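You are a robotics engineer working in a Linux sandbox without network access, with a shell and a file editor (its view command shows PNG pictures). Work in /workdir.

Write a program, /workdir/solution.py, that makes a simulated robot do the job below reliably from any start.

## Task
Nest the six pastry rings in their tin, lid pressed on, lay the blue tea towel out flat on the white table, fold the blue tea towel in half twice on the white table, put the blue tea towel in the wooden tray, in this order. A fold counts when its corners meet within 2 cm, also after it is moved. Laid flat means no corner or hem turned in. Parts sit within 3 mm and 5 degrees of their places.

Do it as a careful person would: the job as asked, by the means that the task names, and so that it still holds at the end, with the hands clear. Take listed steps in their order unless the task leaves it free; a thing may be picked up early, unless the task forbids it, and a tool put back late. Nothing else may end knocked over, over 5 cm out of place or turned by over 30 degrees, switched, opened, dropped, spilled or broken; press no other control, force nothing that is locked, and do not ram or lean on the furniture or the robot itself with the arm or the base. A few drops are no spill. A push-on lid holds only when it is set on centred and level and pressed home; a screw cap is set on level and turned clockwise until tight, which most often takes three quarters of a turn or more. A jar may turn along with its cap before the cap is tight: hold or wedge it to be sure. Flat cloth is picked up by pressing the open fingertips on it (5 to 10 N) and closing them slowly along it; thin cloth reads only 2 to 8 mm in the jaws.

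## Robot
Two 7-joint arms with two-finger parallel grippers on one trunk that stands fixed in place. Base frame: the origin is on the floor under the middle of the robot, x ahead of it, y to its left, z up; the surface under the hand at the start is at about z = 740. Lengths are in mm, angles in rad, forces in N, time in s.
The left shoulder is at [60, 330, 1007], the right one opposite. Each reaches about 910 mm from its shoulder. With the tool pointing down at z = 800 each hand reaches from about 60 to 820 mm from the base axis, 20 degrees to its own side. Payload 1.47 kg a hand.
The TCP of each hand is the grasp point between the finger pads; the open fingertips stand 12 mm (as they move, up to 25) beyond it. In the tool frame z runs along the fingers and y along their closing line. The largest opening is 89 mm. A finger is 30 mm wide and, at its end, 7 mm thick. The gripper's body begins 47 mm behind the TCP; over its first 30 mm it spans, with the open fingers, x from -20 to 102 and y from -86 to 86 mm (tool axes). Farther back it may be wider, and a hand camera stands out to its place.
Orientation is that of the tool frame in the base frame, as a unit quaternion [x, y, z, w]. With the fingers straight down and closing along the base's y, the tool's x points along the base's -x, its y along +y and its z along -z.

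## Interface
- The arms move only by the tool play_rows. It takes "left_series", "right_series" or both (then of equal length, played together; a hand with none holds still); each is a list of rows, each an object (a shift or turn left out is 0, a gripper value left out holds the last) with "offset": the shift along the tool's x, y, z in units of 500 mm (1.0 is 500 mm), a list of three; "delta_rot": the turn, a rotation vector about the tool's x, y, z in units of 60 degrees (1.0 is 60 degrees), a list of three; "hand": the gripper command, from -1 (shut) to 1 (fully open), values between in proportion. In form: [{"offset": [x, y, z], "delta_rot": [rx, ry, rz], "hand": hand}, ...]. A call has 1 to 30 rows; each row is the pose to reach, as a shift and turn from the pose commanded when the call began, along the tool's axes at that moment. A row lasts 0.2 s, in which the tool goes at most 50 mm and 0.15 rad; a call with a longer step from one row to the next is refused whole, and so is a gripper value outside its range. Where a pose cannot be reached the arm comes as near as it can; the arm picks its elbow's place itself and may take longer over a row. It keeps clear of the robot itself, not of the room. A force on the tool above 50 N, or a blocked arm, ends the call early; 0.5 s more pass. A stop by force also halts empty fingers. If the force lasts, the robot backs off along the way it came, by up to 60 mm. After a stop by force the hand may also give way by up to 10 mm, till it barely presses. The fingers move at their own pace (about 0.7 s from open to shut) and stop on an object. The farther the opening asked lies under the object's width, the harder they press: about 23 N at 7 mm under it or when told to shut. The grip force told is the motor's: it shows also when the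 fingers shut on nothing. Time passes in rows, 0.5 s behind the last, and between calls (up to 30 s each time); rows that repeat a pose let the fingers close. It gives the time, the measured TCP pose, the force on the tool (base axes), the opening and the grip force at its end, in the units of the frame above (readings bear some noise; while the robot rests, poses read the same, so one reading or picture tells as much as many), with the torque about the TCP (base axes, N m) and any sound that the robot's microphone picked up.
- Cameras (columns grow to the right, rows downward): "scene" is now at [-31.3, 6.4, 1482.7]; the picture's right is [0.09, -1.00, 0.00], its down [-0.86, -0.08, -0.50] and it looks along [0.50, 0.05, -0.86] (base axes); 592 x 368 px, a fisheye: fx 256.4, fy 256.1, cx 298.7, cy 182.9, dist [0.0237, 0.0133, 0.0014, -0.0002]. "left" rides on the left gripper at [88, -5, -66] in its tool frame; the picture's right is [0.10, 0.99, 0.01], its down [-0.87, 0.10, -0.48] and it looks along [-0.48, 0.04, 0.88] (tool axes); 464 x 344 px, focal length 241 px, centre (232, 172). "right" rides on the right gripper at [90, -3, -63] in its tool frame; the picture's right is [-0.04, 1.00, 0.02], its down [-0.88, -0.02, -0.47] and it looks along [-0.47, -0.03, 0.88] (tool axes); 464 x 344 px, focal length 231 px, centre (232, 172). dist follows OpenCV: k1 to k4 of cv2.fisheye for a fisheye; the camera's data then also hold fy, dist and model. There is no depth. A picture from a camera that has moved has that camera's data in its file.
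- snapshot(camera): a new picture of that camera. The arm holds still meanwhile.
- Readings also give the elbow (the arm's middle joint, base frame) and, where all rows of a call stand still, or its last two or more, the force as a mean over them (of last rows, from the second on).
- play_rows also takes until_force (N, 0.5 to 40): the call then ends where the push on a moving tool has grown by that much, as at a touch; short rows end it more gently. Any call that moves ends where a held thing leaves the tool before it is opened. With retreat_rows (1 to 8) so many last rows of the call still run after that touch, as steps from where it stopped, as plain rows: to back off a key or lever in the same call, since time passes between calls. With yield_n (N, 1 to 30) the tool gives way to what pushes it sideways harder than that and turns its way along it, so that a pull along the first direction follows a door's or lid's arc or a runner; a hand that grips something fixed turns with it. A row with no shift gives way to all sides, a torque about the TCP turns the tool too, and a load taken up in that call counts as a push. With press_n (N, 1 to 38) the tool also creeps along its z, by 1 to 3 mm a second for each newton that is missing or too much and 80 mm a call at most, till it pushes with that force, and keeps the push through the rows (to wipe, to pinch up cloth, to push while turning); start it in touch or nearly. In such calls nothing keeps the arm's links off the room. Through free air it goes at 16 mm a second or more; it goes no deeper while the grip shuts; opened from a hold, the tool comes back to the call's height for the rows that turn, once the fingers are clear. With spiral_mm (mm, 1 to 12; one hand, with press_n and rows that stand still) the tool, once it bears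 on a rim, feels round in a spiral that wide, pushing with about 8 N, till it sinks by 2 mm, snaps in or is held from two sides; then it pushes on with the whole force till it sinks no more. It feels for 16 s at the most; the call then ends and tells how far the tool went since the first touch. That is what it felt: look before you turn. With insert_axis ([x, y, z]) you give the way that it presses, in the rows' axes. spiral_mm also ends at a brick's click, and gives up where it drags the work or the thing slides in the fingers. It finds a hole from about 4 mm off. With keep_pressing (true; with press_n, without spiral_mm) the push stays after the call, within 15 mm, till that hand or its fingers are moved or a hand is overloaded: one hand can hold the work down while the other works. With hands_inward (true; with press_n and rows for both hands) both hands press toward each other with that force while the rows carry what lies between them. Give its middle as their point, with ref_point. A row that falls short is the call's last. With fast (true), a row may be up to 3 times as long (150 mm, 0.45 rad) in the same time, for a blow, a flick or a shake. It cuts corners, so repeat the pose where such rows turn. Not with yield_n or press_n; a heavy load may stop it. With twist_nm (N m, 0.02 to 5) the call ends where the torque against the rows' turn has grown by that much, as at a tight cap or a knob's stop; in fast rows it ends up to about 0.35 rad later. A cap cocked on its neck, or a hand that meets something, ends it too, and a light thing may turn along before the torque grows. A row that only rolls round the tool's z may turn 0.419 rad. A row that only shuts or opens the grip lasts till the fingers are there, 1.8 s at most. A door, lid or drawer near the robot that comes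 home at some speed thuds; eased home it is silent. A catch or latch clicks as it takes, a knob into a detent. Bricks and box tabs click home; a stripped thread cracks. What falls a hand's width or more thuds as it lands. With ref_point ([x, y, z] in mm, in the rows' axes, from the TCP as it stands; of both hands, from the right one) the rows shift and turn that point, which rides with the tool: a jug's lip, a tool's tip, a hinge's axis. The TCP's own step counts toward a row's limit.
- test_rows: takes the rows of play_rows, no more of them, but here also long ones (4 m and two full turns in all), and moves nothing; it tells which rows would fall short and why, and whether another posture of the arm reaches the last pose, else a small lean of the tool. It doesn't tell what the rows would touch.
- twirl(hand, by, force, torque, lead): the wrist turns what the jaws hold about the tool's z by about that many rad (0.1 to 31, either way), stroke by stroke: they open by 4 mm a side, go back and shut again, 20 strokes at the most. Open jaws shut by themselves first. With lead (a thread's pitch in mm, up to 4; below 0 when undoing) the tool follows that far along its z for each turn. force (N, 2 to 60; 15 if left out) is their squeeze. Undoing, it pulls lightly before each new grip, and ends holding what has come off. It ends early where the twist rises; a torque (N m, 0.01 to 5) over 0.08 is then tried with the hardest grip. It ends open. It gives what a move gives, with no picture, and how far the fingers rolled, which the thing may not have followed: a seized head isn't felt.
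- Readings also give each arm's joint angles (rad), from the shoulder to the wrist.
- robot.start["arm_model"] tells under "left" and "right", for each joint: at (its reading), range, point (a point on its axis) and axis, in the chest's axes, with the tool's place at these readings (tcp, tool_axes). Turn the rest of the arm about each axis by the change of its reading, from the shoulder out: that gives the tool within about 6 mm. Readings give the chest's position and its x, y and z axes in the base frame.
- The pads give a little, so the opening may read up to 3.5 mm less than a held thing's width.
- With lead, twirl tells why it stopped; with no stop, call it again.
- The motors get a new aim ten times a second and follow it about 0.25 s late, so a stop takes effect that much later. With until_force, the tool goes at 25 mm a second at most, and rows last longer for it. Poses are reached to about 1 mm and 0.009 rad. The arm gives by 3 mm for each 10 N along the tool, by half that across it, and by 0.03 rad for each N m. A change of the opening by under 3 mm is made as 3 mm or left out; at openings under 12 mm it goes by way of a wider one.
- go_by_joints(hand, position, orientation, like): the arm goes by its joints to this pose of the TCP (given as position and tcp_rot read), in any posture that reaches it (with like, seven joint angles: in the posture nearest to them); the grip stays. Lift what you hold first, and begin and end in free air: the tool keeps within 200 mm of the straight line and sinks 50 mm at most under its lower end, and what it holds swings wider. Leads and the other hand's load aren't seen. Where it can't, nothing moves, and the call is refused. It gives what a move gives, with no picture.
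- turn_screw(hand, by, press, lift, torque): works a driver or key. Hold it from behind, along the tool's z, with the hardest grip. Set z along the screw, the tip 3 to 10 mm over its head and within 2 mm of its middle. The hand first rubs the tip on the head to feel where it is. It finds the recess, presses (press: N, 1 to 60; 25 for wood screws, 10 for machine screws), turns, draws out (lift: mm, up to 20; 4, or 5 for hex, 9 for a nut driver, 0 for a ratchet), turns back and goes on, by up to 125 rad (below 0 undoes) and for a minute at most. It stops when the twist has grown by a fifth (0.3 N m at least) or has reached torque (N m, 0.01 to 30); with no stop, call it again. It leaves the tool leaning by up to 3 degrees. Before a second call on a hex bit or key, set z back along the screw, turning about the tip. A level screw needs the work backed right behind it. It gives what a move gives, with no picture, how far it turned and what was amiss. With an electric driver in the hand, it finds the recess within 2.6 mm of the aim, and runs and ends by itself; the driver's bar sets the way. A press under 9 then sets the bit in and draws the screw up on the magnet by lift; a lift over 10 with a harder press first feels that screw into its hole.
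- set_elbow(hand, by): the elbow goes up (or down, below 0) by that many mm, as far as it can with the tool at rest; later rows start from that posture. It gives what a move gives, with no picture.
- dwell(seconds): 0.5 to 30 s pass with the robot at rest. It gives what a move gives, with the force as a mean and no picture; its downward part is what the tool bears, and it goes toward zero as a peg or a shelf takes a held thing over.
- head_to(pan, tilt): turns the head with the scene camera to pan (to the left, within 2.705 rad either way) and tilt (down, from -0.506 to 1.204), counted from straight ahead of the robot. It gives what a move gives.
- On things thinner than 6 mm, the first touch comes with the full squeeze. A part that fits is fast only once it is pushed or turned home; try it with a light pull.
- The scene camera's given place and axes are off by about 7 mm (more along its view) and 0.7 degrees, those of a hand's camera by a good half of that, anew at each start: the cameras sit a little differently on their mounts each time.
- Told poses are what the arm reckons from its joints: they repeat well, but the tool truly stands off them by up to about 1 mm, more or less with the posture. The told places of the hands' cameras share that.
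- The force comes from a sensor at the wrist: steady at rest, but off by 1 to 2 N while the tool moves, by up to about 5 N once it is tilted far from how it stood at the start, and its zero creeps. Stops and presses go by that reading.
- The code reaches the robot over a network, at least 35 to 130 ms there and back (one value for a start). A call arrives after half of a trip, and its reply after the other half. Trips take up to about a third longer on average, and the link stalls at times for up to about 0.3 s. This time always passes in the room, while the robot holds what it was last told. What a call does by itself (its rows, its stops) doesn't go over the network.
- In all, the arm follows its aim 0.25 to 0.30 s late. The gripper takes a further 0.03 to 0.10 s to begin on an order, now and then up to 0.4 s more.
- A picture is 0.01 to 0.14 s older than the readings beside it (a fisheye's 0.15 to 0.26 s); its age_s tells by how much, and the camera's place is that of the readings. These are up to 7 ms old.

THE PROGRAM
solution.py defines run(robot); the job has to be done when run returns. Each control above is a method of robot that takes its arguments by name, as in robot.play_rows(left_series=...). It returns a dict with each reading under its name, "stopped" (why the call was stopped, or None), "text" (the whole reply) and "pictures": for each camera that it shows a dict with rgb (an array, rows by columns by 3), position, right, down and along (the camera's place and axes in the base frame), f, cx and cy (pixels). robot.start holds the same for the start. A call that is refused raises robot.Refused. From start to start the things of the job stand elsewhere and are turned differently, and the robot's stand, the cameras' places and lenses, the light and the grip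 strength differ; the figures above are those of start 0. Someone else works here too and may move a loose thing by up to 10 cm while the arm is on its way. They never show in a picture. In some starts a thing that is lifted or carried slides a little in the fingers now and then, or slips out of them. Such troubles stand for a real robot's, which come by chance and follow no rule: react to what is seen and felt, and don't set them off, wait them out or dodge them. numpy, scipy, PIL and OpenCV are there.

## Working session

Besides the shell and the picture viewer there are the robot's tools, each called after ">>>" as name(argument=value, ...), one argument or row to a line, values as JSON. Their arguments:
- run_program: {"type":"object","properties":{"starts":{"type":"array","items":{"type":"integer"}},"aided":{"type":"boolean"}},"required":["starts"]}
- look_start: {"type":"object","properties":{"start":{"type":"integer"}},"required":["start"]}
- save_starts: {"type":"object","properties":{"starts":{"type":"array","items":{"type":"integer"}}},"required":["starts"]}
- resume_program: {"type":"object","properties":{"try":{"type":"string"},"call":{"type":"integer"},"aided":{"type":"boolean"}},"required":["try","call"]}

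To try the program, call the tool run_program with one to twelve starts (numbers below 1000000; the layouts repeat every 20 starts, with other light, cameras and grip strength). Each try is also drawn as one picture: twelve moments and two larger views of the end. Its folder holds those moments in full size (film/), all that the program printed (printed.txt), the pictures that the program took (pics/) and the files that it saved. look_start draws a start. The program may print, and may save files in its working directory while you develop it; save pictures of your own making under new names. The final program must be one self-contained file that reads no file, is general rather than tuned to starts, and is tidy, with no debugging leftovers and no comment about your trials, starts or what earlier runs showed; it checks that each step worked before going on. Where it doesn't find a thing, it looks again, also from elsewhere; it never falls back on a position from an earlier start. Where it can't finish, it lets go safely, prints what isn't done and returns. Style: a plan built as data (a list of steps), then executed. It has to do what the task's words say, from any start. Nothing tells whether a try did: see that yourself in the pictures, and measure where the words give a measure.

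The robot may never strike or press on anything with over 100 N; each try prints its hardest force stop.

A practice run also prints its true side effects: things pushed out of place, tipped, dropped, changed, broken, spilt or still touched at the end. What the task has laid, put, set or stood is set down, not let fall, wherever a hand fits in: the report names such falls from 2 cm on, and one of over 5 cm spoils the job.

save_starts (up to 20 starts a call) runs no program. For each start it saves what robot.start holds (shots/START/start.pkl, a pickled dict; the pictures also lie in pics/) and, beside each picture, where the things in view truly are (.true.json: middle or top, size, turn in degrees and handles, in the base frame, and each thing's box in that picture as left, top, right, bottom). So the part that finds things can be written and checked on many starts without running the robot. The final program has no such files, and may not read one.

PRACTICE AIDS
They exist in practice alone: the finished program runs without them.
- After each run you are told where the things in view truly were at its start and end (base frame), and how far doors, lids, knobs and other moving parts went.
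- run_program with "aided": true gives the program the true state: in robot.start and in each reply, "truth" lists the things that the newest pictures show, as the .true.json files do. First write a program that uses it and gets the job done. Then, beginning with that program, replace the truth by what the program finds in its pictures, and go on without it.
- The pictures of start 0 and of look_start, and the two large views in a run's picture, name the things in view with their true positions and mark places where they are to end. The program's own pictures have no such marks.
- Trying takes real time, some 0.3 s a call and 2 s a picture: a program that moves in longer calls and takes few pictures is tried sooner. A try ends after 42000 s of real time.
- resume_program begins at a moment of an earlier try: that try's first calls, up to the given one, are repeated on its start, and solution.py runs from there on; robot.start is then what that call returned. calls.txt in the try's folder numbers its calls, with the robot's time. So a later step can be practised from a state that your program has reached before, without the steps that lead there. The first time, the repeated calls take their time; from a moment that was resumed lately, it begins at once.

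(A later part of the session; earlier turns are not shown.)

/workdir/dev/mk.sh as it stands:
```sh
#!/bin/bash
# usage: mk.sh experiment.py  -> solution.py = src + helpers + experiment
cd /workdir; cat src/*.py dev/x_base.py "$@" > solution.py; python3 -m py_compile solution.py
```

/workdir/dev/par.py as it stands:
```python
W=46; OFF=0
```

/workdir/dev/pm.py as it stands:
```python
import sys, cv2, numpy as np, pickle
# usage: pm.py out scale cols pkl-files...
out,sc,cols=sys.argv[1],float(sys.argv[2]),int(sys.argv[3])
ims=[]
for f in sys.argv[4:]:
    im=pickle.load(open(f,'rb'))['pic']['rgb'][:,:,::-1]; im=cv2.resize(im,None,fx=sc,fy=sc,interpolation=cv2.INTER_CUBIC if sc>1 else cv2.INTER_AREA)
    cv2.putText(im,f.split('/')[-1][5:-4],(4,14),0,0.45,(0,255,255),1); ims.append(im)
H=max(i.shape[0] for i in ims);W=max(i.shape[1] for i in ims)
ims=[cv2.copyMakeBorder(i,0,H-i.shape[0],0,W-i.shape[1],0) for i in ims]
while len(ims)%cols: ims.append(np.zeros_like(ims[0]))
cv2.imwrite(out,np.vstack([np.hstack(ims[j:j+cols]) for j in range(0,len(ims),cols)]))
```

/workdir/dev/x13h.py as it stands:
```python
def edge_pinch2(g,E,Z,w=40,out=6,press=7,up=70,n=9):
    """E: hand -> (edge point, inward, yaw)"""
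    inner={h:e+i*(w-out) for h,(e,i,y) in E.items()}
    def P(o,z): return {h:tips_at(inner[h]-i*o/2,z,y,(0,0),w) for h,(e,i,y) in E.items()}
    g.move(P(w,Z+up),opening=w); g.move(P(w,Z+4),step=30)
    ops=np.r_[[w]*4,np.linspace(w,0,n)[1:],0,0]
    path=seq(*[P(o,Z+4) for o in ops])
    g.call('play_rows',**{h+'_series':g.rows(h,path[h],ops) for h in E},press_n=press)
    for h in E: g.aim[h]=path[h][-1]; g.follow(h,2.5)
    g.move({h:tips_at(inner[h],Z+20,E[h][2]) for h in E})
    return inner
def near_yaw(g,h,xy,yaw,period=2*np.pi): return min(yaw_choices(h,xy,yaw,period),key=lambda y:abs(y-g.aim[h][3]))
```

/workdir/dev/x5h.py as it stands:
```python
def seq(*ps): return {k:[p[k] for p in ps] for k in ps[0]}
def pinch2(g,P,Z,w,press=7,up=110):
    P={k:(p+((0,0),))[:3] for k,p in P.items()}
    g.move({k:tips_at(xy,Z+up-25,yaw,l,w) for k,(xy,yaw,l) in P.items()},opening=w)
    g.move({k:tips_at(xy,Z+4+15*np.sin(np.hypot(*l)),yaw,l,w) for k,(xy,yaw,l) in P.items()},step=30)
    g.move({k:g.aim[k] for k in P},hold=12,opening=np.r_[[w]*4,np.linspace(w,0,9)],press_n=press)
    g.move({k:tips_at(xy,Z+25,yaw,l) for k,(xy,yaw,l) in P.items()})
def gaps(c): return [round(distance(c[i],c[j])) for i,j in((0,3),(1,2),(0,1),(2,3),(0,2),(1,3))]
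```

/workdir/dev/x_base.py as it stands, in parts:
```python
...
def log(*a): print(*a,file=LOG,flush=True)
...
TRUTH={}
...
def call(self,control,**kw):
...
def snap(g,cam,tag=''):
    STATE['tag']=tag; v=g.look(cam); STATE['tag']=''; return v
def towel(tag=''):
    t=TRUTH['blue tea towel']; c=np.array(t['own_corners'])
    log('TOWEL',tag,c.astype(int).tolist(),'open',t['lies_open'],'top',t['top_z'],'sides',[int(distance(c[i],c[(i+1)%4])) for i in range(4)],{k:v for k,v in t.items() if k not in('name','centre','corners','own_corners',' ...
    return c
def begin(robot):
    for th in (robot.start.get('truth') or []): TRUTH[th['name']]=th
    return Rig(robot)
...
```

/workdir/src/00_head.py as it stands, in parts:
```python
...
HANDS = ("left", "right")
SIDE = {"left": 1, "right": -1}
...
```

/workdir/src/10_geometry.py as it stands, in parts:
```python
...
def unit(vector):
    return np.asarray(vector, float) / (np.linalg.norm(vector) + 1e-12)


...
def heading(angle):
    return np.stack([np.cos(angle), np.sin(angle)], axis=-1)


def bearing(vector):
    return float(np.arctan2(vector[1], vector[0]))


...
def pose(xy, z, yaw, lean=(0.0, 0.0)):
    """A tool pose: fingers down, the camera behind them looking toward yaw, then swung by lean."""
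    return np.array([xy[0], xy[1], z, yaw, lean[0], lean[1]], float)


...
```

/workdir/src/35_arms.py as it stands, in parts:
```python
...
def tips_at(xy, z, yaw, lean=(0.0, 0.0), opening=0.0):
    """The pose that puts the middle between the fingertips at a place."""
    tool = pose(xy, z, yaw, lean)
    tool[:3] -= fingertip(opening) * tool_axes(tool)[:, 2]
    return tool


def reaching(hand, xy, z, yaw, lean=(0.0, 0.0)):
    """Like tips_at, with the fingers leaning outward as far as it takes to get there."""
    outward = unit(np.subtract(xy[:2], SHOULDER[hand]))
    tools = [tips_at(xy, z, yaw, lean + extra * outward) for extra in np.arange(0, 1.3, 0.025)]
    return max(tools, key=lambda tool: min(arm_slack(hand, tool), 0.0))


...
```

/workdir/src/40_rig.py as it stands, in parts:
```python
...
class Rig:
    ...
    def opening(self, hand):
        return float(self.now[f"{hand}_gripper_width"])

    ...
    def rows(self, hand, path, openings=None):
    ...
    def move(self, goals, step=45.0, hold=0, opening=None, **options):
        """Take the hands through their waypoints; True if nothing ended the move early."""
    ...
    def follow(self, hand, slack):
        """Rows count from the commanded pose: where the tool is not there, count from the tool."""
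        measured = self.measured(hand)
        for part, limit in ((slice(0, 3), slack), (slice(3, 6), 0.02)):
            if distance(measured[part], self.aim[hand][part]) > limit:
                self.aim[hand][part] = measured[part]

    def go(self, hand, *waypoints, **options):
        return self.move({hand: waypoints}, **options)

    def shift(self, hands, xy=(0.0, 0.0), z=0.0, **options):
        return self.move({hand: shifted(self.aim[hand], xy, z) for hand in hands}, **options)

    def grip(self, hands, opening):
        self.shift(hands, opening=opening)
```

```bash
cd /workdir && grep -v snap runs/022_start0/log.txt | cut -c1-300 ; python3 dev/pm.py view/a.png 0.8 3 runs/022_start0/snap_*.pkl
```

```text
TOWEL fold2 [[663, -96, 741], [667, -77, 742], [665, -84, 741], [636, -105, 757]] open 0.26 top 782.0 sides [19, 7, 39, 32] {}
[28, 7, 19, 36, 12, 42]
[435.  73.] [657.75 -90.5 ] -0.6331865994569273 276.31469830611616
  #1 play 9  t=454 real 2.1    ('l', [400.8, 380.9, 990.6], [0.3, -0.3, -0.3], 28.1)
-2.203982926251824 [ 6.24200000e+02 -8.46000000e+01  9.24800000e+02 -4.17988488e+00
  5.45904251e-03  1.48882977e-03]
  #2 play 16  t=458 real 2.9    ('r', [453.5, 60.8, 914.6], [0.5, 0.1, -0.2], 28.4)
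  #4 play 2  t=459 real 0.9    ('r', [454.1, 61.0, 847.9], [0.3, 0.2, -0.3], 56.5)
  #5 play 3  t=461 real 2.9    ('r', [453.4, 61.2, 766.2], [0.4, 0.4, 0.6], 56.5)
  #6 play 13 {'press_n': 7} t=471 real 66.1    ('r', [455.3, 61.2, 768.7], [0.9, -0.6, 6.9], 6.8)
  #7 play 1  t=472 real 6.0    ('r', [450.7, 59.3, 783.0], [0.8, -0.2, -0.5], 4.7)
  #9 play 16  t=476 real 18.2    ('r', [555.8, -16.3, 1074.9], [0.3, 0.0, -0.7], 4.3)
TOWEL hang [[590, 24, 811], [581, 32, 811], [546, 19, 798], [576, 0, 824]] open 0.08 top 1077.0 sides [12, 39, 44, 30] {}
[31, 40, 12, 44, 46, 35]
  #11 play 15  t=480 real 16.6    ('r', [743.3, -242.6, 1080.0], [0.2, 0.6, -0.6], 4.3)
TOWEL over [[720, -217, 810], [714, -232, 812], [732, -268, 802], [748, -219, 824]] open 0.08 top 1078.0 sides [16, 41, 56, 31] {}
[31, 41, 16, 56, 53, 38]
  #13 play 24  t=485 real 25.9    ('r', [576.0, -445.4, 791.1], [0.0, -0.1, 0.7], 4.3)
TOWEL laid [[681, -239, 749], [684, -258, 747], [719, -282, 748], [706, -245, 764]] open 0.23 top 792.0 sides [19, 42, 42, 29] {}
[30, 42, 19, 42, 57, 31]
  #15 play 1  t=486 real 4.4    ('r', [575.9, -445.3, 790.8], [-0.1, -0.2, 0.6], 29.5)
  #16 play 6  t=489 real 4.5    ('r', [599.0, -331.7, 964.4], [0.4, 0.0, -0.2], 29.5)
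TOWEL end [[681, -239, 749], [684, -255, 747], [720, -282, 748], [708, -244, 764]] open 0.24 top 780.0 sides [16, 45, 42, 31] {}
[31, 45, 16, 43, 58, 31]
{'name': 'blue tea towel', 'centre': [635.0, -350.0, 759.0], 'corners': [[505.0, -324.0, 747.0], [558.0, -465.0, 758.0], [768.0, -369.0, 747.0], [687.0, -234.0, 763.0]], 'top_z': 780.0, 'own_corners': [[681.0, -239.0, 749.0], [684.0, -255.0, 747.0], [720.0, -282.0, 748.0], [708.0, -244.0, 764.0]], '
```

View /workdir/view/a.png

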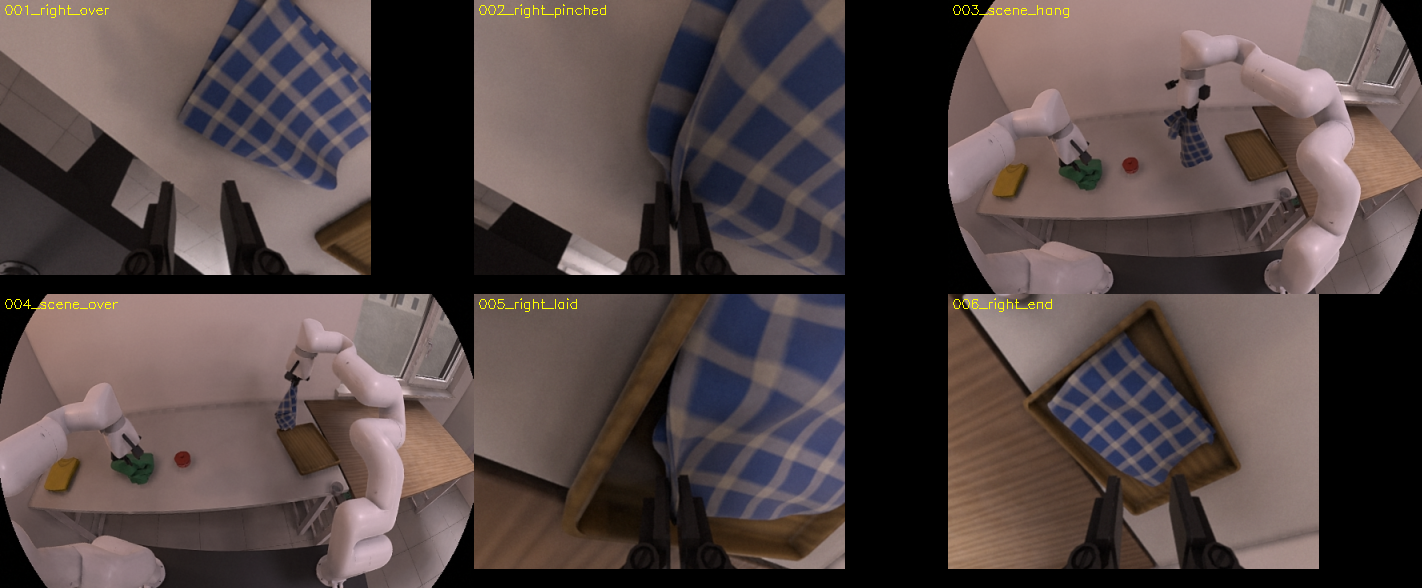

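```bash
cd /workdir && cat > dev/x15h.py <<'EOF'
def scoop_pose(inner,inward,z,yaw,o,rise,w):
    tilt=min(np.arcsin(min(rise/(o+7),1)),0.36)
    return tips_at(inner-inward*np.cos(tilt)*o/2,z+rise-np.sin(tilt)*o/2,yaw,inward*tilt,w)
def scoop(g,h,edge,inward,yaw,Z,rise,w=70,out=6,press=7,n=13):
    inner=edge+inward*(w-out)
    g.go(h,scoop_pose(inner,inward,Z+60,yaw,w,rise,w),opening=w); g.go(h,scoop_pose(inner,inward,Z+2,yaw,w,rise,w),step=25)
    r=g.call('play_rows',**{h+'_series':g.rows(h,[g.aim[h]]*5)},press_n=press); g.follow(h,0); log('torque',r[h+'_wrist_torque'],np.dot(r[h+'_wrist_torque'][:2],heading(bearing(inward)+np.pi/2)))
    z0=g.aim[h][2]-scoop_pose(inner,inward,0,yaw,w,rise,w)[2]; log('z0',z0)
    ops=np.r_[[w]*2,np.linspace(w,0,n)[1:],0,0]
    path=[scoop_pose(inner,inward,z0,yaw,max(o,12),rise,w) for o in ops]
    g.call('play_rows',**{h+'_series':g.rows(h,path,ops)},press_n=press); g.aim[h]=path[-1]; g.follow(h,0)
    g.go(h,tips_at(inner,Z+25,yaw,inward*0.36))
    return inner
EOF
cat > dev/x15.py <<'EOF'
def run(robot):
    g=begin(robot); Z=740
    c=towel('fold2')[:,:2]; log(gaps(c)); K=np.array(TRUTH['blue tea towel']['corners'])[:,:2]
    S=c.mean(axis=0); d=heading(np.radians(155)); a=bearing(d); S=S+d*((c-S)@d).min()
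    g.go('left',pose((400,380),Z+250,1.0))
    y=near_yaw(g,'right',S,a+np.pi/2); log(y,S)
    g.go('right',tips_at(S+d*22,Z+150,y)); snap(g,'right','over')
    O=scoop(g,'right',S,d,y,Z,7); snap(g,'right','pinched'); log(gaps(towel('pinched')))
    g.go('right',tips_at(O+d*30,Z+110,y,d*0.2),tips_at(O+d*120,Z+270,y),step=25,hold=2); snap(g,'scene','hang'); log(gaps(towel('hang')))
    b=np.radians(50); e=heading(b); T=np.array([566,-459.])+e*60; y+=b-a
    def P(s,h,l=0): return reaching('right',T+e*s,Z+6+h,y,e*l)
    g.go('right',P(235,275),step=25,hold=3); snap(g,'scene','over'); log(gaps(towel('over')))
    g.go('right',P(235,215),P(195,180),P(90,70,0.2),P(25,28,0.3),P(0,12,0.3),step=20); snap(g,'right','laid'); log(gaps(towel('laid')))
    g.grip(['right'],50); g.go('right',P(0,70,0.2),tips_at((600,-330),Z+200,y)); snap(g,'right','end'); log(gaps(towel('end'))); log(TRUTH['blue tea towel'])
EOF
dev/mk.sh dev/x5h.py dev/x13h.py dev/x15h.py dev/x15.py
```

```text
(no output)
```

>>> resume_program(
  try="015_start0",
  call=333,
  aided=true,
)

```text
start 0: the program ran to its end; ended at 489 s after 18 calls; force stops 0; side effects: none; picture: runs/023_start0/film.png
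truly, at the start (base frame, mm): smallest pastry ring middle [458.0, 148.0, 755.0], turned -138.0 degrees; very small pastry ring middle [397.0, -103.0, 755.0], turned -126.0 degrees; small pastry ring middle [386.0, 46.0, 755.0], turned -3.0 degrees; medium pastry ring middle [412.0, 328.0, 755.0], turned 118.0 degrees; large pastry ring middle [631.0, 111.0, 755.0], turned 9.0 degrees; largest pastry ring middle [502.0, -196.0, 755.0], turned -89.0 degrees; tin lid middle [428.0, 243.0, 754.0], turned -159.0 degrees; blue tea towel middle [645.0, -49.0, 764.0], its own corners [[736.0, 48.0, 741.0], [753.0, -44.0, 741.0], [528.0, -127.0, 741.0], [679.0, -43.0, 780.0]], 19% lying open; white table top [662.0, 359.0, 740.0], turned -84.0 degrees; linen tray top [658.0, -350.0, 746.0], turned -75.0 degrees; ring tin middle [581.0, 253.0, 759.0], turned -68.0 degrees; wooden tray middle [658.0, -350.0, 755.0], turned -75.0 degrees; green t-shirt middle [535.0, 528.0, 768.0], its own corners (two of the hem, then the upper outer ends) [[592.0, 475.0, 742.0], [501.0, 503.0, 741.0], [592.0, 593.0, 741.0], [580.0, 549.0, 777.0]], the middle of its top edge [569.0, 556.0, 769.0], 22% lying open
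truly, at the end (base frame, mm): largest pastry ring middle [400.0, -429.0, 755.0], turned -90.0 degrees; tin lid middle [574.0, 265.0, 784.0], turned -157.0 degrees; blue tea towel middle [668.0, -352.0, 755.0], its own corners [[577.0, -454.0, 747.0], [613.0, -440.0, 747.0], [599.0, -434.0, 747.0], [564.0, -433.0, 761.0]], 26% lying open; white table top [662.0, 359.0, 740.0], turned -84.0 degrees; linen tray top [658.0, -350.0, 746.0], turned -75.0 degrees; wooden tray middle [658.0, -350.0, 755.0], turned -75.0 degrees; green t-shirt middle [535.0, 528.0, 768.0], its own corners (two of the hem, then the upper outer ends) [[592.0, 475.0, 742.0], [501.0, 503.0, 741.0], [592.0, 593.0, 741.0], [580.0, 549.0, 777.0]], the middle of its top edge [569.0, 556.0, 769.0], 22% lying open; ring tin middle [574.0, 265.0, 759.0], turned -67.0 degrees
```

```bash
cd /workdir && grep -v snap runs/023_start0/log.txt | cut -c1-300 ; python3 dev/pm.py view/a.png 0.8 3 runs/023_start0/snap_*.pkl
```

```text
TOWEL fold2 [[663, -96, 741], [667, -77, 742], [665, -84, 741], [636, -105, 757]] open 0.26 top 782.0 sides [19, 7, 39, 32] {}
[28, 7, 19, 36, 12, 42]
  #1 play 9  t=454 real 1.6    ('l', [400.8, 380.7, 991.4], [0.0, -0.3, -0.3], 28.1)
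-2.0071286397934784 [664.16893969 -93.49320074]
  #2 play 17  t=458 real 2.2    ('r', [644.5, -84.4, 914.4], [0.5, 0.1, -0.2], 28.4)
  #4 play 3  t=460 real 0.7    ('r', [639.9, -81.7, 823.1], [0.5, 0.0, 0.4], 70.6)
  #5 play 3  t=461 real 1.1    ('r', [640.0, -81.4, 764.3], [0.3, -0.1, 0.2], 70.6)
  #6 play 5 {'press_n': 7} t=463 real 3.4    ('r', [641.3, -82.7, 760.3], [0.5, -2.3, 5.5], 71.6)
torque [-0.1, -0.11, -0.02] 0.1419556827481014
z0 738.0918010152732
  #7 play 16 {'press_n': 7} t=472 real 38.0    ('r', [617.8, -71.2, 766.4], [0.7, -2.9, 6.4], 6.5)
  #8 play 1  t=473 real 4.0    ('r', [611.7, -69.4, 783.2], [0.4, -0.9, 0.4], 5.8)
TOWEL pinched [[605, -66, 759], [615, -47, 761], [610, -57, 759], [607, -91, 785]] open 0.24 top 790.0 sides [21, 11, 42, 36] {}
[36, 11, 22, 43, 10, 51]
  #10 play 14  t=476 real 12.7    ('r', [497.8, -15.6, 1034.7], [0.5, 0.0, -0.7], 5.8)
TOWEL hang [[499, -17, 1010], [509, 4, 1012], [504, -7, 1009], [493, -37, 1038]] open 0.11 top 1042.0 sides [23, 12, 43, 34] {}
[35, 12, 23, 43, 11, 51]
  #12 play 18  t=481 real 15.6    ('r', [749.9, -234.8, 1044.5], [0.1, 0.4, -0.6], 5.8)
TOWEL over [[752, -234, 1019], [769, -248, 1023], [762, -242, 1020], [730, -221, 1046]] open 0.11 top 1050.0 sides [22, 9, 46, 37] {}
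[37, 10, 22, 46, 13, 53]
  #14 play 20  t=486 real 19.1    ('r', [598.9, -418.4, 781.7], [0.4, 0.5, 3.1], 4.7)
TOWEL laid [[602, -412, 757], [618, -427, 758], [611, -421, 758], [580, -406, 786]] open 0.24 top 788.0 sides [21, 9, 44, 36] {}
[37, 9, 22, 44, 13, 52]
  #16 play 1  t=487 real 4.4    ('r', [598.4, -418.6, 781.1], [-0.2, 0.0, 0.6], 50.4)
  #17 play 6  t=489 real 4.0    ('r', [599.2, -330.8, 963.7], [0.5, -0.1, -0.6], 50.4)
TOWEL end [[577, -454, 747], [613, -440, 747], [599, -434, 747], [564, -433, 761]] open 0.26 top 769.0 sides [38, 15, 37, 28] {}
[28, 15, 39, 38, 30, 51]
{'name': 'blue tea towel', 'centre': [668.0, -352.0, 755.0], 'corners': [[552.0, -282.0, 750.0], [577.0, -454.0, 747.0], [793.0, -424.0, 747.0], [779.0, -263.0, 757.0]], 'top_z': 769.0, 'own_corners': [[577.0, -454.0, 747.0], [613.0, -440.0, 747.0], [599.0, -434.0, 747.0], [564.0, -433.0, 761.0]], '
```

View /workdir/view/a.png

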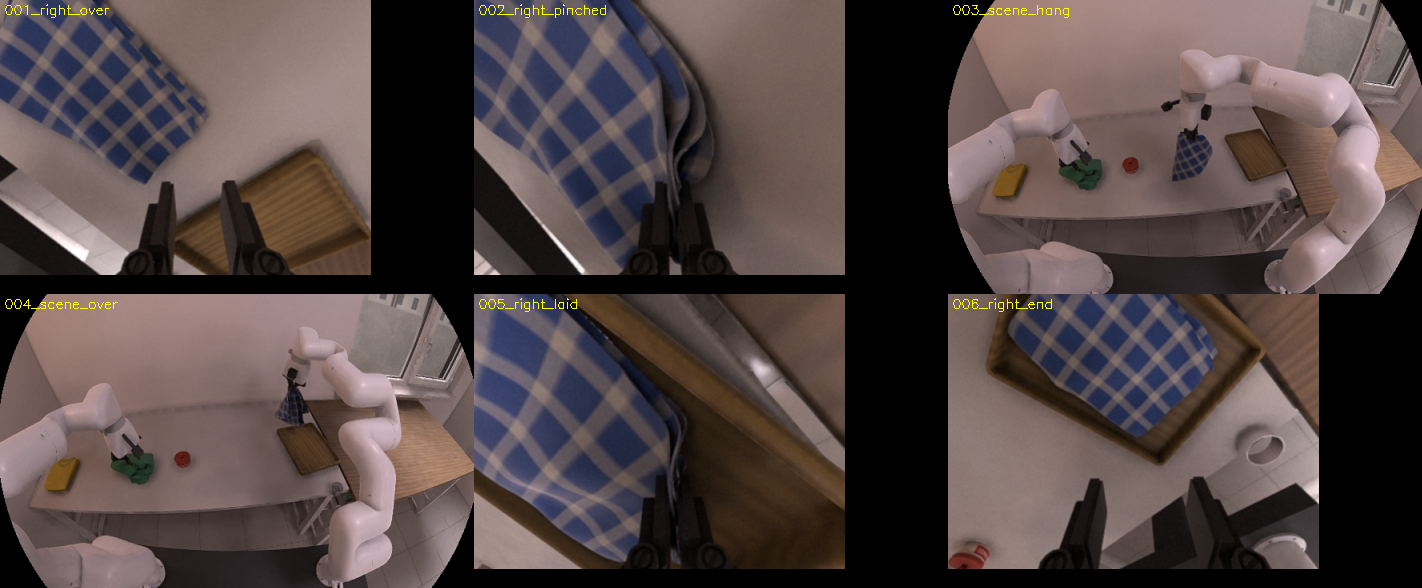

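```bash
cd /workdir && cat > dev/x16.py <<'EOF'
def run(robot):
    g=begin(robot); Z=740
    b=np.radians(50); e=heading(b); T=np.array([566,-459.])+e*60; y=g.aim['right'][3]
    def P(s,h,l=0): return reaching('right',T+e*s,Z+6+h,y,e*l)
    g.go('right',P(235,215),P(195,180),P(90,70,0.1),P(25,32,0.0),P(0,16,-0.6),step=20); snap(g,'right','laid'); log(gaps(towel('laid')))
    g.grip(['right'],30); snap(g,'right','open'); log(gaps(towel('open')))
    g.go('right',P(0,45,-0.6),opening=80); snap(g,'right','open2'); log(gaps(towel('open2')))
    g.go('right',P(0,90,-0.4),tips_at((600,-330),Z+200,y)); snap(g,'right','end'); log(gaps(towel('end')))
EOF
dev/mk.sh dev/x5h.py dev/x13h.py dev/x15h.py dev/x16.py
```

```text
(no output)
```

>>> resume_program(
  try="023_start0",
  call=346,
  aided=true,
)

```text
start 0: the program ran to its end; ended at 491 s after 8 calls; force stops 0; side effects: none; picture: runs/024_start0/film.png
truly, at the start (base frame, mm): smallest pastry ring middle [458.0, 148.0, 755.0], turned -138.0 degrees; very small pastry ring middle [397.0, -103.0, 755.0], turned -126.0 degrees; small pastry ring middle [386.0, 46.0, 755.0], turned -3.0 degrees; medium pastry ring middle [412.0, 328.0, 755.0], turned 118.0 degrees; large pastry ring middle [631.0, 111.0, 755.0], turned 9.0 degrees; largest pastry ring middle [502.0, -196.0, 755.0], turned -89.0 degrees; tin lid middle [428.0, 243.0, 754.0], turned -159.0 degrees; blue tea towel middle [645.0, -49.0, 764.0], its own corners [[736.0, 48.0, 741.0], [753.0, -44.0, 741.0], [528.0, -127.0, 741.0], [679.0, -43.0, 780.0]], 19% lying open; white table top [662.0, 359.0, 740.0], turned -84.0 degrees; linen tray top [658.0, -350.0, 746.0], turned -75.0 degrees; ring tin middle [581.0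, 253.0, 759.0], turned -68.0 degrees; wooden tray middle [658.0, -350.0, 755.0], turned -75.0 degrees; green t-shirt middle [535.0, 528.0, 768.0], its own corners (two of the hem, then the upper outer ends) [[592.0, 475.0, 742.0], [501.0, 503.0, 741.0], [592.0, 593.0, 741.0], [580.0, 549.0, 777.0]], the middle of its top edge [569.0, 556.0, 769.0], 22% lying open
truly, at the end (base frame, mm): largest pastry ring middle [400.0, -429.0, 755.0], turned -90.0 degrees; tin lid middle [574.0, 265.0, 784.0], turned -157.0 degrees; blue tea towel middle [667.0, -347.0, 756.0], its own corners [[587.0, -455.0, 747.0], [612.0, -446.0, 747.0], [600.0, -440.0, 747.0], [576.0, -431.0, 767.0]], 25% lying open; white table top [662.0, 359.0, 740.0], turned -84.0 degrees; linen tray top [658.0, -350.0, 746.0], turned -75.0 degrees; wooden tray middle [658.0, -350.0, 755.0], turned -75.0 degrees; green t-shirt middle [535.0, 528.0, 768.0], its own corners (two of the hem, then the upper outer ends) [[592.0, 475.0, 742.0], [501.0, 503.0, 741.0], [592.0, 593.0, 741.0], [580.0, 549.0, 777.0]], the middle of its top edge [569.0, 556.0, 769.0], 22% lying open; ring tin middle [574.0, 265.0, 759.0], turned -67.0 degrees
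```

```bash
cd /workdir && grep -v snap runs/024_start0/log.txt | cut -c1-200 ; python3 dev/pm.py view/a.png 0.7 4 runs/024_start0/snap_*.pkl
```

```text
  #1 play 23  t=486 real 24.2    ('r', [614.2, -402.0, 782.3], [1.1, 0.8, -0.4], 5.8)
TOWEL laid [[603, -412, 763], [620, -426, 765], [612, -422, 763], [597, -387, 790]] open 0.23 top 790.0 sides [22, 9, 46, 37] {}
[37, 9, 22, 47, 13, 52]
  #3 play 1  t=487 real 4.4    ('r', [614.4, -402.1, 783.1], [0.5, 0.4, 0.6], 29.2)
TOWEL open [[597, -419, 770], [612, -440, 768], [607, -432, 769], [606, -390, 793]] open 0.24 top 793.0 sides [25, 9, 48, 38] {}
[38, 9, 26, 48, 16, 56]
  #5 play 1  t=488 real 3.6    ('r', [614.6, -402.5, 811.5], [1.0, 0.9, -0.9], 79.6)
TOWEL open2 [[587, -455, 747], [612, -446, 747], [600, -440, 747], [576, -431, 767]] open 0.25 top 773.0 sides [26, 13, 32, 33] {}
[33, 13, 27, 33, 20, 44]
  #7 play 6  t=491 real 1.5    ('r', [600.7, -330.0, 963.3], [0.3, 0.0, -0.3], 79.6)
TOWEL end [[587, -455, 747], [612, -446, 747], [600, -440, 747], [576, -431, 767]] open 0.25 top 773.0 sides [26, 13, 32, 33] {}
[33, 13, 27, 33, 20, 44]
```

View /workdir/view/a.png

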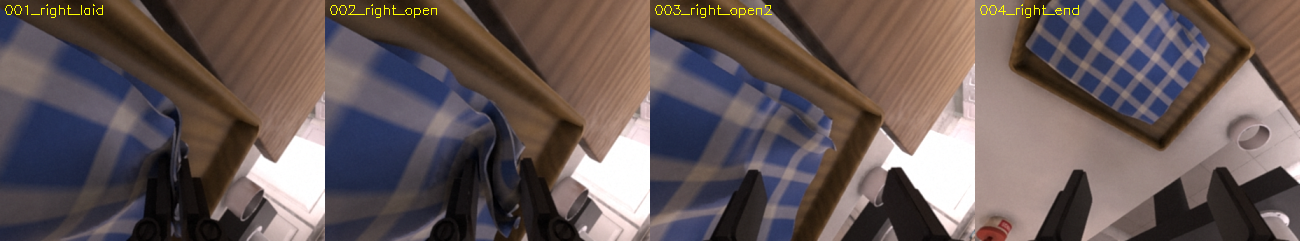

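```bash
cd /workdir && head -3 runs/014_start0/log.txt | cut -c1-200; cat > dev/x17.py <<'EOF'
def run(robot):
    g=begin(robot); Z=740
    g.shift(HANDS,z=80); snap(g,'scene'); c=towel('flat')[:,:2]; c[3]=c[0]+c[2]-c[1]
    u=unit(c[3]+c[2]-c[0]-c[1]); a=bearing(u); v=heading(a+np.pi/2); m=c.mean(axis=0)+u*3
    pinch2(g,{k:(m+v*SIDE[k]*149,a+SIDE[k]*1.57) for k in HANDS},Z,44)
    def both(m,a,d,h,half=148,lean=(0,0),yaw=(1.57,-1.57),out=(0,0)): return {k:reaching(k,m+heading(a)*d+heading(a+np.pi/2)*half*SIDE[k],Z+h,a+yaw[i],heading(a)*lean[i]-heading(a+np.pi/2)*SIDE[k]*out[i]) for i,k in enumerate(HANDS)}
    g.move(both(m,a,0,235),step=30)
    m=np.array([560,0.]); b=np.radians(-60)
    g.move(seq(*[both(m,t,150*f,235) for f in(0.25,0.5,0.75,1) for t in [a+(b-a)*f]]),step=25); a=b
    g.move(seq(both(m,a,150,215),both(m,a,125,185),both(m,a,20,80,lean=(.2,.2)),both(m,a,-70,25,lean=(.5,.5)),both(m,a,-95,12,lean=(.5,.5))),step=25)
    g.grip(HANDS,24); g.move(seq(both(m,a,-115,50,lean=(.4,.4)),both(m,a,60,150,148))); snap(g,'left','fold1'); snap(g,'right','fold1'); c=towel('fold1'); log(gaps(c)); c=c[:,:2]
    v=unit(c[0]-c[1]); a=bearing(v); u=heading(a-np.pi/2); e=(c[0]+c[1])/2; log('s',(c[1]-c[2])@u,(c[0]-c[3])@u,'lat',(c[1]-c[2])@v)
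    Y=(1.57,1.57-2*np.pi); R=e-u*14; L=e-u*222; m=(R+L)/2
    g.move(both(m,0,0,180,170)); g.move(both(m,a,0,120,150,yaw=Y))
    pinch2(g,{'left':(L,a+Y[0]),'right':(R,a+Y[1],-u*0.4)},Z,46)
    snap(g,'left','pinched'); snap(g,'right','pinched')
    g.move(both(m,a,0,160,103,yaw=Y,out=(0,.4)),step=25,hold=2); snap(g,'scene','hang2'); log(gaps(towel('hang2')))
    g.move(seq(*[both(m,a,d,h,103,(l,l),Y,(0,.4)) for d,h,l in((110,160,0),(110,140,0),(85,115,0),(10,50,0.3),(-40,25,0.6),(-80,18,0.6))]),step=20); snap(g,'scene','laid2'); log(gaps(towel('laid2')))
    g.grip(HANDS,28); g.move(seq(both(m,a,-105,55,103,(.6,.6),Y,(0,.4)),both(m,a,0,160,110,(0,0),Y))); snap(g,'left','fold2'); snap(g,'right','fold2'); c=towel('fold2'); log(gaps(c)); log(TRUTH['blue tea towel'])
EOF
dev/mk.sh dev/x5h.py dev/x13h.py dev/x15h.py dev/x17.py
```

```text
  ! clearance 111 slack -13
  #1 play 2  t=375 real 1.0    ('l', [818.1, 164.6, 946.5], [0.2, -0.3, 0.1], 0.0) ('r', [847.9, -126.4, 945.7], [-0.4, 1.1, 0.0], 0.0)
  #2 snap 1 scene
```

>>> resume_program(
  try="013_start0",
  call=290,
  aided=true,
)

```text
start 0: the program ran to its end; ended at 438 s after 29 calls; force stops 0; side effects: none; picture: runs/025_start0/film.png
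truly, at the start (base frame, mm): smallest pastry ring middle [458.0, 148.0, 755.0], turned -138.0 degrees; very small pastry ring middle [397.0, -103.0, 755.0], turned -126.0 degrees; small pastry ring middle [386.0, 46.0, 755.0], turned -3.0 degrees; medium pastry ring middle [412.0, 328.0, 755.0], turned 118.0 degrees; large pastry ring middle [631.0, 111.0, 755.0], turned 9.0 degrees; largest pastry ring middle [502.0, -196.0, 755.0], turned -89.0 degrees; tin lid middle [428.0, 243.0, 754.0], turned -159.0 degrees; blue tea towel middle [645.0, -49.0, 764.0], its own corners [[736.0, 48.0, 741.0], [753.0, -44.0, 741.0], [528.0, -127.0, 741.0], [679.0, -43.0, 780.0]], 19% lying open; white table top [662.0, 359.0, 740.0], turned -84.0 degrees; linen tray top [658.0, -350.0, 746.0], turned -75.0 degrees; ring tin middle [581.0, 253.0, 759.0], turned -68.0 degrees; wooden tray middle [658.0, -350.0, 755.0], turned -75.0 degrees; green t-shirt middle [535.0, 528.0, 768.0], its own corners (two of the hem, then the upper outer ends) [[592.0, 475.0, 742.0], [501.0, 503.0, 741.0], [592.0, 593.0, 741.0], [580.0, 549.0, 777.0]], the middle of its top edge [569.0, 556.0, 769.0], 22% lying open
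truly, at the end (base frame, mm): largest pastry ring middle [400.0, -429.0, 755.0], turned -90.0 degrees; tin lid middle [582.0, 253.0, 784.0], turned -158.0 degrees; blue tea towel middle [568.0, -9.0, 746.0], its own corners [[679.0, -67.0, 741.0], [656.0, -101.0, 741.0], [621.0, -114.0, 741.0], [677.0, -69.0, 757.0]], 25% lying open; white table top [662.0, 359.0, 740.0], turned -84.0 degrees; linen tray top [658.0, -350.0, 746.0], turned -75.0 degrees; ring tin middle [582.0, 253.0, 759.0], turned -68.0 degrees; wooden tray middle [658.0, -350.0, 755.0], turned -75.0 degrees; green t-shirt middle [535.0, 528.0, 768.0], its own corners (two of the hem, then the upper outer ends) [[592.0, 475.0, 742.0], [501.0, 503.0, 741.0], [592.0, 593.0, 741.0], [580.0, 549.0, 777.0]], the middle of its top edge [569.0, 556.0, 769.0], 22% lying open
```

```bash
cd /workdir && grep -v snap runs/025_start0/log.txt | cut -c1-200 ; python3 dev/pm.py view/a.png 0.7 4 $(ls runs/025_start0/snap_*.pkl | tail -8)
```

```text
  ! clearance 111 slack -13
  #1 play 2  t=375 real 0.9    ('l', [818.1, 164.6, 946.5], [0.2, -0.3, 0.1], 0.0) ('r', [847.9, -126.4, 945.7], [-0.4, 1.1, 0.0], 0.0)
TOWEL flat [[379, 140, 746], [416, -188, 741], [883, -136, 741], [843, 181, 755]] open 1.0 top 755.0 sides [330, 469, 319, 465] {}
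  #3 play 8  t=377 real 1.5    ('l', [617.3, 150.1, 847.7], [0.3, -0.3, 0.0], 43.6) ('r', [650.4, -145.7, 847.8], [0.2, 0.1, -0.9], 43.9)
  #4 play 3  t=379 real 1.2    ('l', [618.0, 150.3, 766.6], [0.3, -0.3, 0.3], 43.9) ('r', [651.4, -145.9, 767.0], [0.3, 0.0, -0.2], 43.9)
  #5 play 13 {'press_n': 7} t=388 real 30.5    ('l', [618.6, 149.4, 766.6], [-1.5, -0.1, 6.8], 2.5) ('r', [652.3, -145.4, 766.5], [-1.7, 0.0, 6.9], 4.0)
  #6 play 1  t=389 real 5.9    ('l', [617.6, 150.4, 783.0], [0.2, 0.1, -0.3], 2.5) ('r', [650.7, -145.7, 783.0], [0.4, 0.0, -0.4], 2.5)
  #7 play 8  t=392 real 9.9    ('l', [616.8, 148.7, 999.2], [0.1, -0.2, -0.2], 2.5) ('r', [650.2, -144.8, 999.4], [0.3, 0.0, -0.3], 2.5)
  #8 play 16  t=396 real 18.2    ('l', [753.1, -51.5, 996.3], [0.3, -0.4, -0.6], 2.5) ('r', [506.9, -204.4, 999.1], [0.6, 0.1, -0.4], 2.5)
  #9 play 17  t=400 real 18.6    ('l', [634.3, 165.6, 773.8], [0.2, -0.6, -0.4], 2.5) ('r', [378.1, 18.2, 772.2], [0.6, 1.8, -1.5], 2.5)
  #10 play 1  t=401 real 4.5    ('l', [634.9, 166.0, 774.0], [1.3, 0.0, 1.4], 23.8) ('r', [377.9, 18.2, 772.2], [0.7, 1.8, -1.4], 23.8)
  #11 play 6  t=403 real 3.5    ('l', [714.9, 22.3, 913.3], [0.2, -0.3, 0.0], 23.8) ('r', [461.7, -126.2, 914.2], [0.2, 0.0, -0.5], 23.8)
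TOWEL fold1 [[768, -22, 741], [471, -158, 746], [481, -189, 744], [757, -26, 754]] open 0.51 top 762.0 sides [326, 32, 320, 17] {}
[17, 33, 327, 321, 332, 315]
s -32.34888547176918 0.9428841416963114 lat 3.8143949368623327
  ! clearance 17 slack 20
  #14 play 9  t=407 real 1.8    ('l', [570.2, 186.0, 944.4], [0.1, -0.1, -0.2], 23.8) ('r', [570.4, -153.3, 944.4], [0.2, 0.0, -0.4], 23.8)
  #15 play 21  t=412 real 4.7    ('l', [507.7, 152.4, 884.6], [0.1, -0.3, -0.2], 23.8) ('r', [633.2, -119.3, 884.1], [0.4, 0.0, -0.4], 23.8)
  #16 play 4  t=414 real 1.0    ('l', [526.9, 110.6, 848.1], [0.1, -0.2, -0.1], 45.7) ('r', [617.7, -85.7, 846.7], [-0.3, -1.2, 0.8], 45.7)
  #17 play 3  t=415 real 2.0    ('l', [526.3, 111.3, 766.4], [0.0, -0.3, -0.2], 45.7) ('r', [617.4, -86.0, 771.0], [-0.1, -1.2, 1.3], 45.7)
  #18 play 13 {'press_n': 7} t=425 real 40.2    ('l', [528.3, 109.9, 766.7], [-1.5, -0.8, 8.0], 6.1) ('r', [618.7, -82.5, 772.5], [0.6, 0.1, 7.5], 8.3)
  #19 play 1  t=426 real 8.1    ('l', [526.5, 111.8, 784.5], [0.4, -0.7, -0.1], 2.9) ('r', [615.8, -87.8, 782.2], [-0.5, -0.7, 2.7], 5.8)
  #22 play 8  t=429 real 11.5    ('l', [527.2, 109.7, 924.8], [0.2, -0.2, -0.4], 2.9) ('r', [616.7, -84.9, 921.9], [-0.1, -1.0, 0.7], 4.7)
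TOWEL hang2 [[615, -93, 743], [603, -108, 749], [605, -125, 745], [636, -85, 757]] open 0.09 top 915.0 sides [20, 17, 52, 26] {}
[26, 18, 20, 52, 34, 41]
  #24 play 22  t=434 real 28.3    ('l', [443.0, 72.1, 777.7], [0.3, -0.3, -0.1], 2.9) ('r', [532.4, -123.0, 775.8], [-0.6, 0.6, 3.6], 4.7)
TOWEL laid2 [[679, -67, 741], [656, -101, 741], [621, -114, 741], [676, -69, 757]] open 0.24 top 771.0 sides [41, 37, 72, 16] {}
[16, 37, 41, 73, 75, 41]
  #26 play 1  t=435 real 4.4    ('l', [442.7, 71.9, 777.7], [0.2, -0.3, 0.0], 27.7) ('r', [531.8, -123.0, 775.4], [-1.0, 0.1, 1.9], 28.1)
  #27 play 7  t=438 real 3.6    ('l', [524.7, 115.9, 924.7], [0.2, -0.2, -0.1], 27.7) ('r', [615.7, -83.7, 923.3], [0.5, 0.3, -0.3], 28.1)
TOWEL fold2 [[679, -67, 741], [656, -101, 741], [621, -114, 741], [677, -69, 757]] open 0.25 top 761.0 sides [41, 37, 73, 16] {}
[16, 37, 41, 74, 75, 41]
{'name': 'blue tea towel', 'centre': [568.0, -9.0, 746.0], 'corners': [[445.0, 69.0, 753.0], [538.0, -148.0, 752.0], [672.0, -98.0, 741.0], [574.0, 140.0, 748.0]], 'top_z': 761.0, 'own_corners': [[679
```

View /workdir/view/a.png

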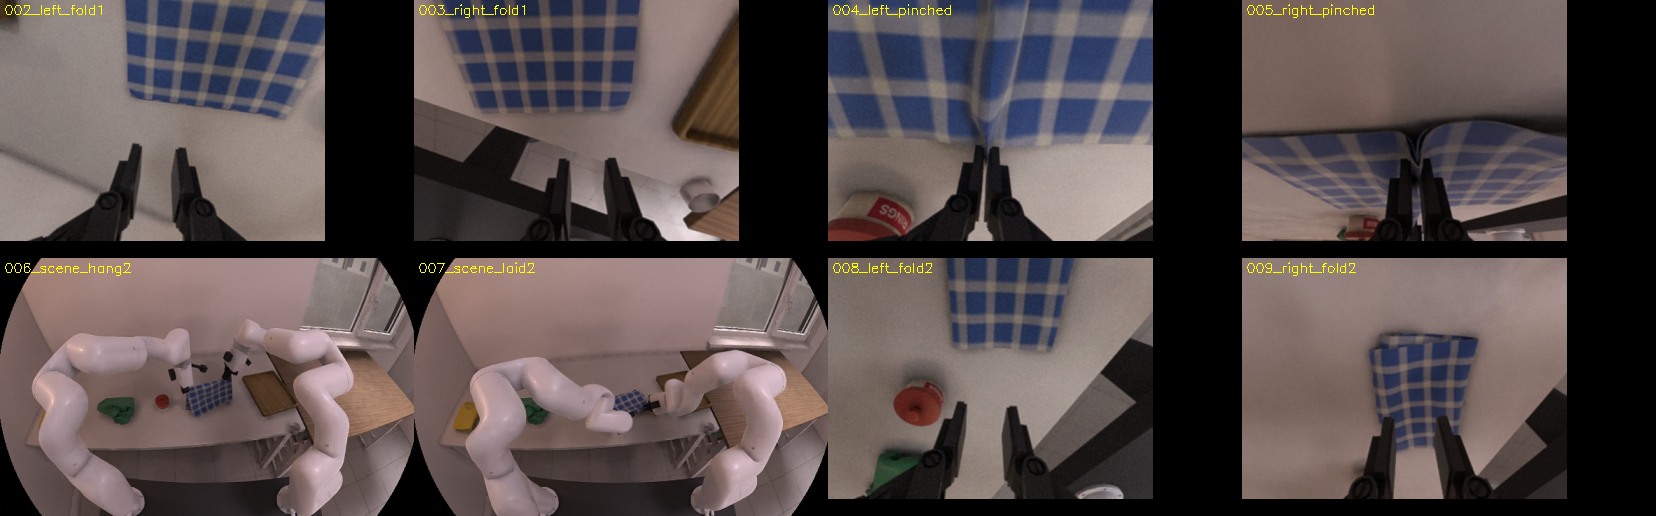

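```bash
cd /workdir && cat > dev/x18.py <<'EOF'
def tpinch(g,h,edge,inward,Z,inset,tilt,w,press):
    yaw=near_yaw(g,h,edge,bearing(-inward)); xy=edge+inward*(inset+15*np.cos(tilt))
    P=lambda z,s=0: tips_at(xy+inward*s,Z+z+15*np.sin(tilt),yaw,inward*tilt,w)
    g.go(h,P(50),opening=w); g.go(h,P(3),step=25)
    ops=np.r_[[w]*4,np.linspace(w,0,9)[1:],0,0]; path=[P(3,0.02*k) for k in range(len(ops))]
    g.call('play_rows',**{h+'_series':g.rows(h,path,ops)},press_n=press); g.follow(h,0)
    g.go(h,P(40),hold=1); snap(g,h,'t%.1f_i%d_p%d'%(tilt,inset,press)); log('RESULT',inset,tilt,w,press,g.opening(h))
    g.grip([h],50); g.go(h,P(60))
def run(robot):
    g=begin(robot); Z=740
    g.go('left',pose((400,380),Z+250,1.0))
    for k,(inset,tilt,w,press) in enumerate(TRIALS):
        snap(g,'scene'); c=towel()[:,:2]; v=unit(c[0]-c[1]); u=heading(bearing(v)-np.pi/2)
        if k<3: tpinch(g,'right',c[1]+v*(165,60,255)[k],-u,Z,inset,tilt,w,press)
        else: tpinch(g,'right',c[2]-u*(70,150)[k-3],v,Z,inset,tilt,w,press)
EOF
echo "TRIALS=[(3,.4,46,7),(3,.4,46,7),(12,.4,46,7),(14,.4,46,7),(14,.4,46,7)]" > dev/par.py; dev/mk.sh dev/x5h.py dev/x13h.py dev/par.py dev/x18.py
```

```text
(no output)
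```

>>> resume_program(
  try="014_start0",
  call=307,
  aided=true,
)

```text
start 0: the program crashed; ended at 440 s after 21 calls; force stops 0; side effects: none; picture: runs/026_start0/film.png
truly, at the start (base frame, mm): smallest pastry ring middle [458.0, 148.0, 755.0], turned -138.0 degrees; very small pastry ring middle [397.0, -103.0, 755.0], turned -126.0 degrees; small pastry ring middle [386.0, 46.0, 755.0], turned -3.0 degrees; medium pastry ring middle [412.0, 328.0, 755.0], turned 118.0 degrees; large pastry ring middle [631.0, 111.0, 755.0], turned 9.0 degrees; largest pastry ring middle [502.0, -196.0, 755.0], turned -89.0 degrees; tin lid middle [428.0, 243.0, 754.0], turned -159.0 degrees; blue tea towel middle [645.0, -49.0, 764.0], its own corners [[736.0, 48.0, 741.0], [753.0, -44.0, 741.0], [528.0, -127.0, 741.0], [679.0, -43.0, 780.0]], 19% lying open; white table top [662.0, 359.0, 740.0], turned -84.0 degrees; linen tray top [658.0, -350.0, 746.0], turned -75.0 degrees; ring tin middle [581.0, 253.0, 759.0], turned -68.0 degrees; wooden tray middle [658.0, -350.0, 755.0], turned -75.0 degrees; green t-shirt middle [535.0, 528.0, 768.0], its own corners (two of the hem, then the upper outer ends) [[592.0, 475.0, 742.0], [501.0, 503.0, 741.0], [592.0, 593.0, 741.0], [580.0, 549.0, 777.0]], the middle of its top edge [569.0, 556.0, 769.0], 22% lying open
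truly, at the end (base frame, mm): tin lid middle [574.0, 265.0, 784.0], turned -157.0 degrees; blue tea towel middle [580.0, -1.0, 744.0], its own corners [[764.0, -24.0, 741.0], [526.0, -173.0, 748.0], [527.0, -176.0, 750.0], [746.0, -34.0, 754.0]], 47% lying open; white table top [662.0, 359.0, 740.0], turned -84.0 degrees; linen tray top [658.0, -350.0, 746.0], turned -75.0 degrees; green t-shirt middle [535.0, 528.0, 768.0], its own corners (two of the hem, then the upper outer ends) [[592.0, 475.0, 742.0], [501.0, 503.0, 741.0], [592.0, 593.0, 741.0], [580.0, 549.0, 777.0]], the middle of its top edge [569.0, 556.0, 769.0], 22% lying open; ring tin middle [574.0, 265.0, 759.0], turned -67.0 degrees; wooden tray middle [658.0, -350.0, 755.0], turned -75.0 degrees
Traceback (most recent call last):
  File "solution.py", line 559, in run
    if k<3: tpinch(g,'right',c[1]+v*(165,60,255)[k],-u,Z,inset,tilt,w,press)
            ~~~~~~^^^^^^^^^^^^^^^^^^^^^^^^^^^^^^^^^^^^^^^^^^^^^^^^^^^^^^^^^^
  File "solution.py", line 551, in tpinch
    g.call('play_rows',**{h+'_series':g.rows(h,path,ops)},press_n=press); g.follow(h,0)
    ~~~~~~^^^^^^^^^^^^^^^^^^^^^^^^^^^^^^^^^^^^^^^^^^^^^^^^^^^^^^^^^^^^^^
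  File "solution.py", line 497, in call
    t=time.time(); r=_call(self,control,**kw); STATE['calls']+=1
                     ~~~~~^^^^^^^^^^^^^^^^^^^
  File "solution.py", line 424, in call
    reply = getattr(self.robot, control)(**arguments)
Refused: row 1 steps farther than a row can; nothing moved
```

```bash
cd /workdir && grep "RESULT\|press_n\|REACH\|TOWEL" runs/026_start0/log.txt | cut -c1-130 ; python3 dev/pm.py view/a.png 0.6 5 runs/026_start0/snap_*right*.pkl
```

```text
TOWEL  [[774, -4, 741], [488, -171, 742], [481, -175, 743], [759, -9, 754]] open 0.52 top 754.0 sides [331, 8, 323, 20] {}
  #5 play 14 {'press_n': 7} t=420 real 40.8    ('r', [627.4, -78.7, 771.3], [0.9, -0.5, 6.4], 6.8)
RESULT 3 0.4 46 7 6.5
TOWEL  [[762, -26, 741], [519, -173, 743], [516, -177, 744], [744, -35, 754]] open 0.48 top 777.0 sides [284, 5, 268, 23] {}
  #13 play 14 {'press_n': 7} t=434 real 32.2    ('r', [566.3, -135.4, 771.0], [-0.6, -1.5, 6.9], 6.5)
RESULT 3 0.4 46 7 0.0
TOWEL  [[764, -24, 741], [526, -173, 748], [527, -176, 750], [746, -34, 754]] open 0.47 top 775.0 sides [280, 3, 261, 24] {}
  #19 play 5  t=439 real 1.5  REACH bow: [344.9, -248.1, 1035.0]
  #20 play 3  t=440 real 0.6  REACH bow: [345.1, -247.1, 1029.9]
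```

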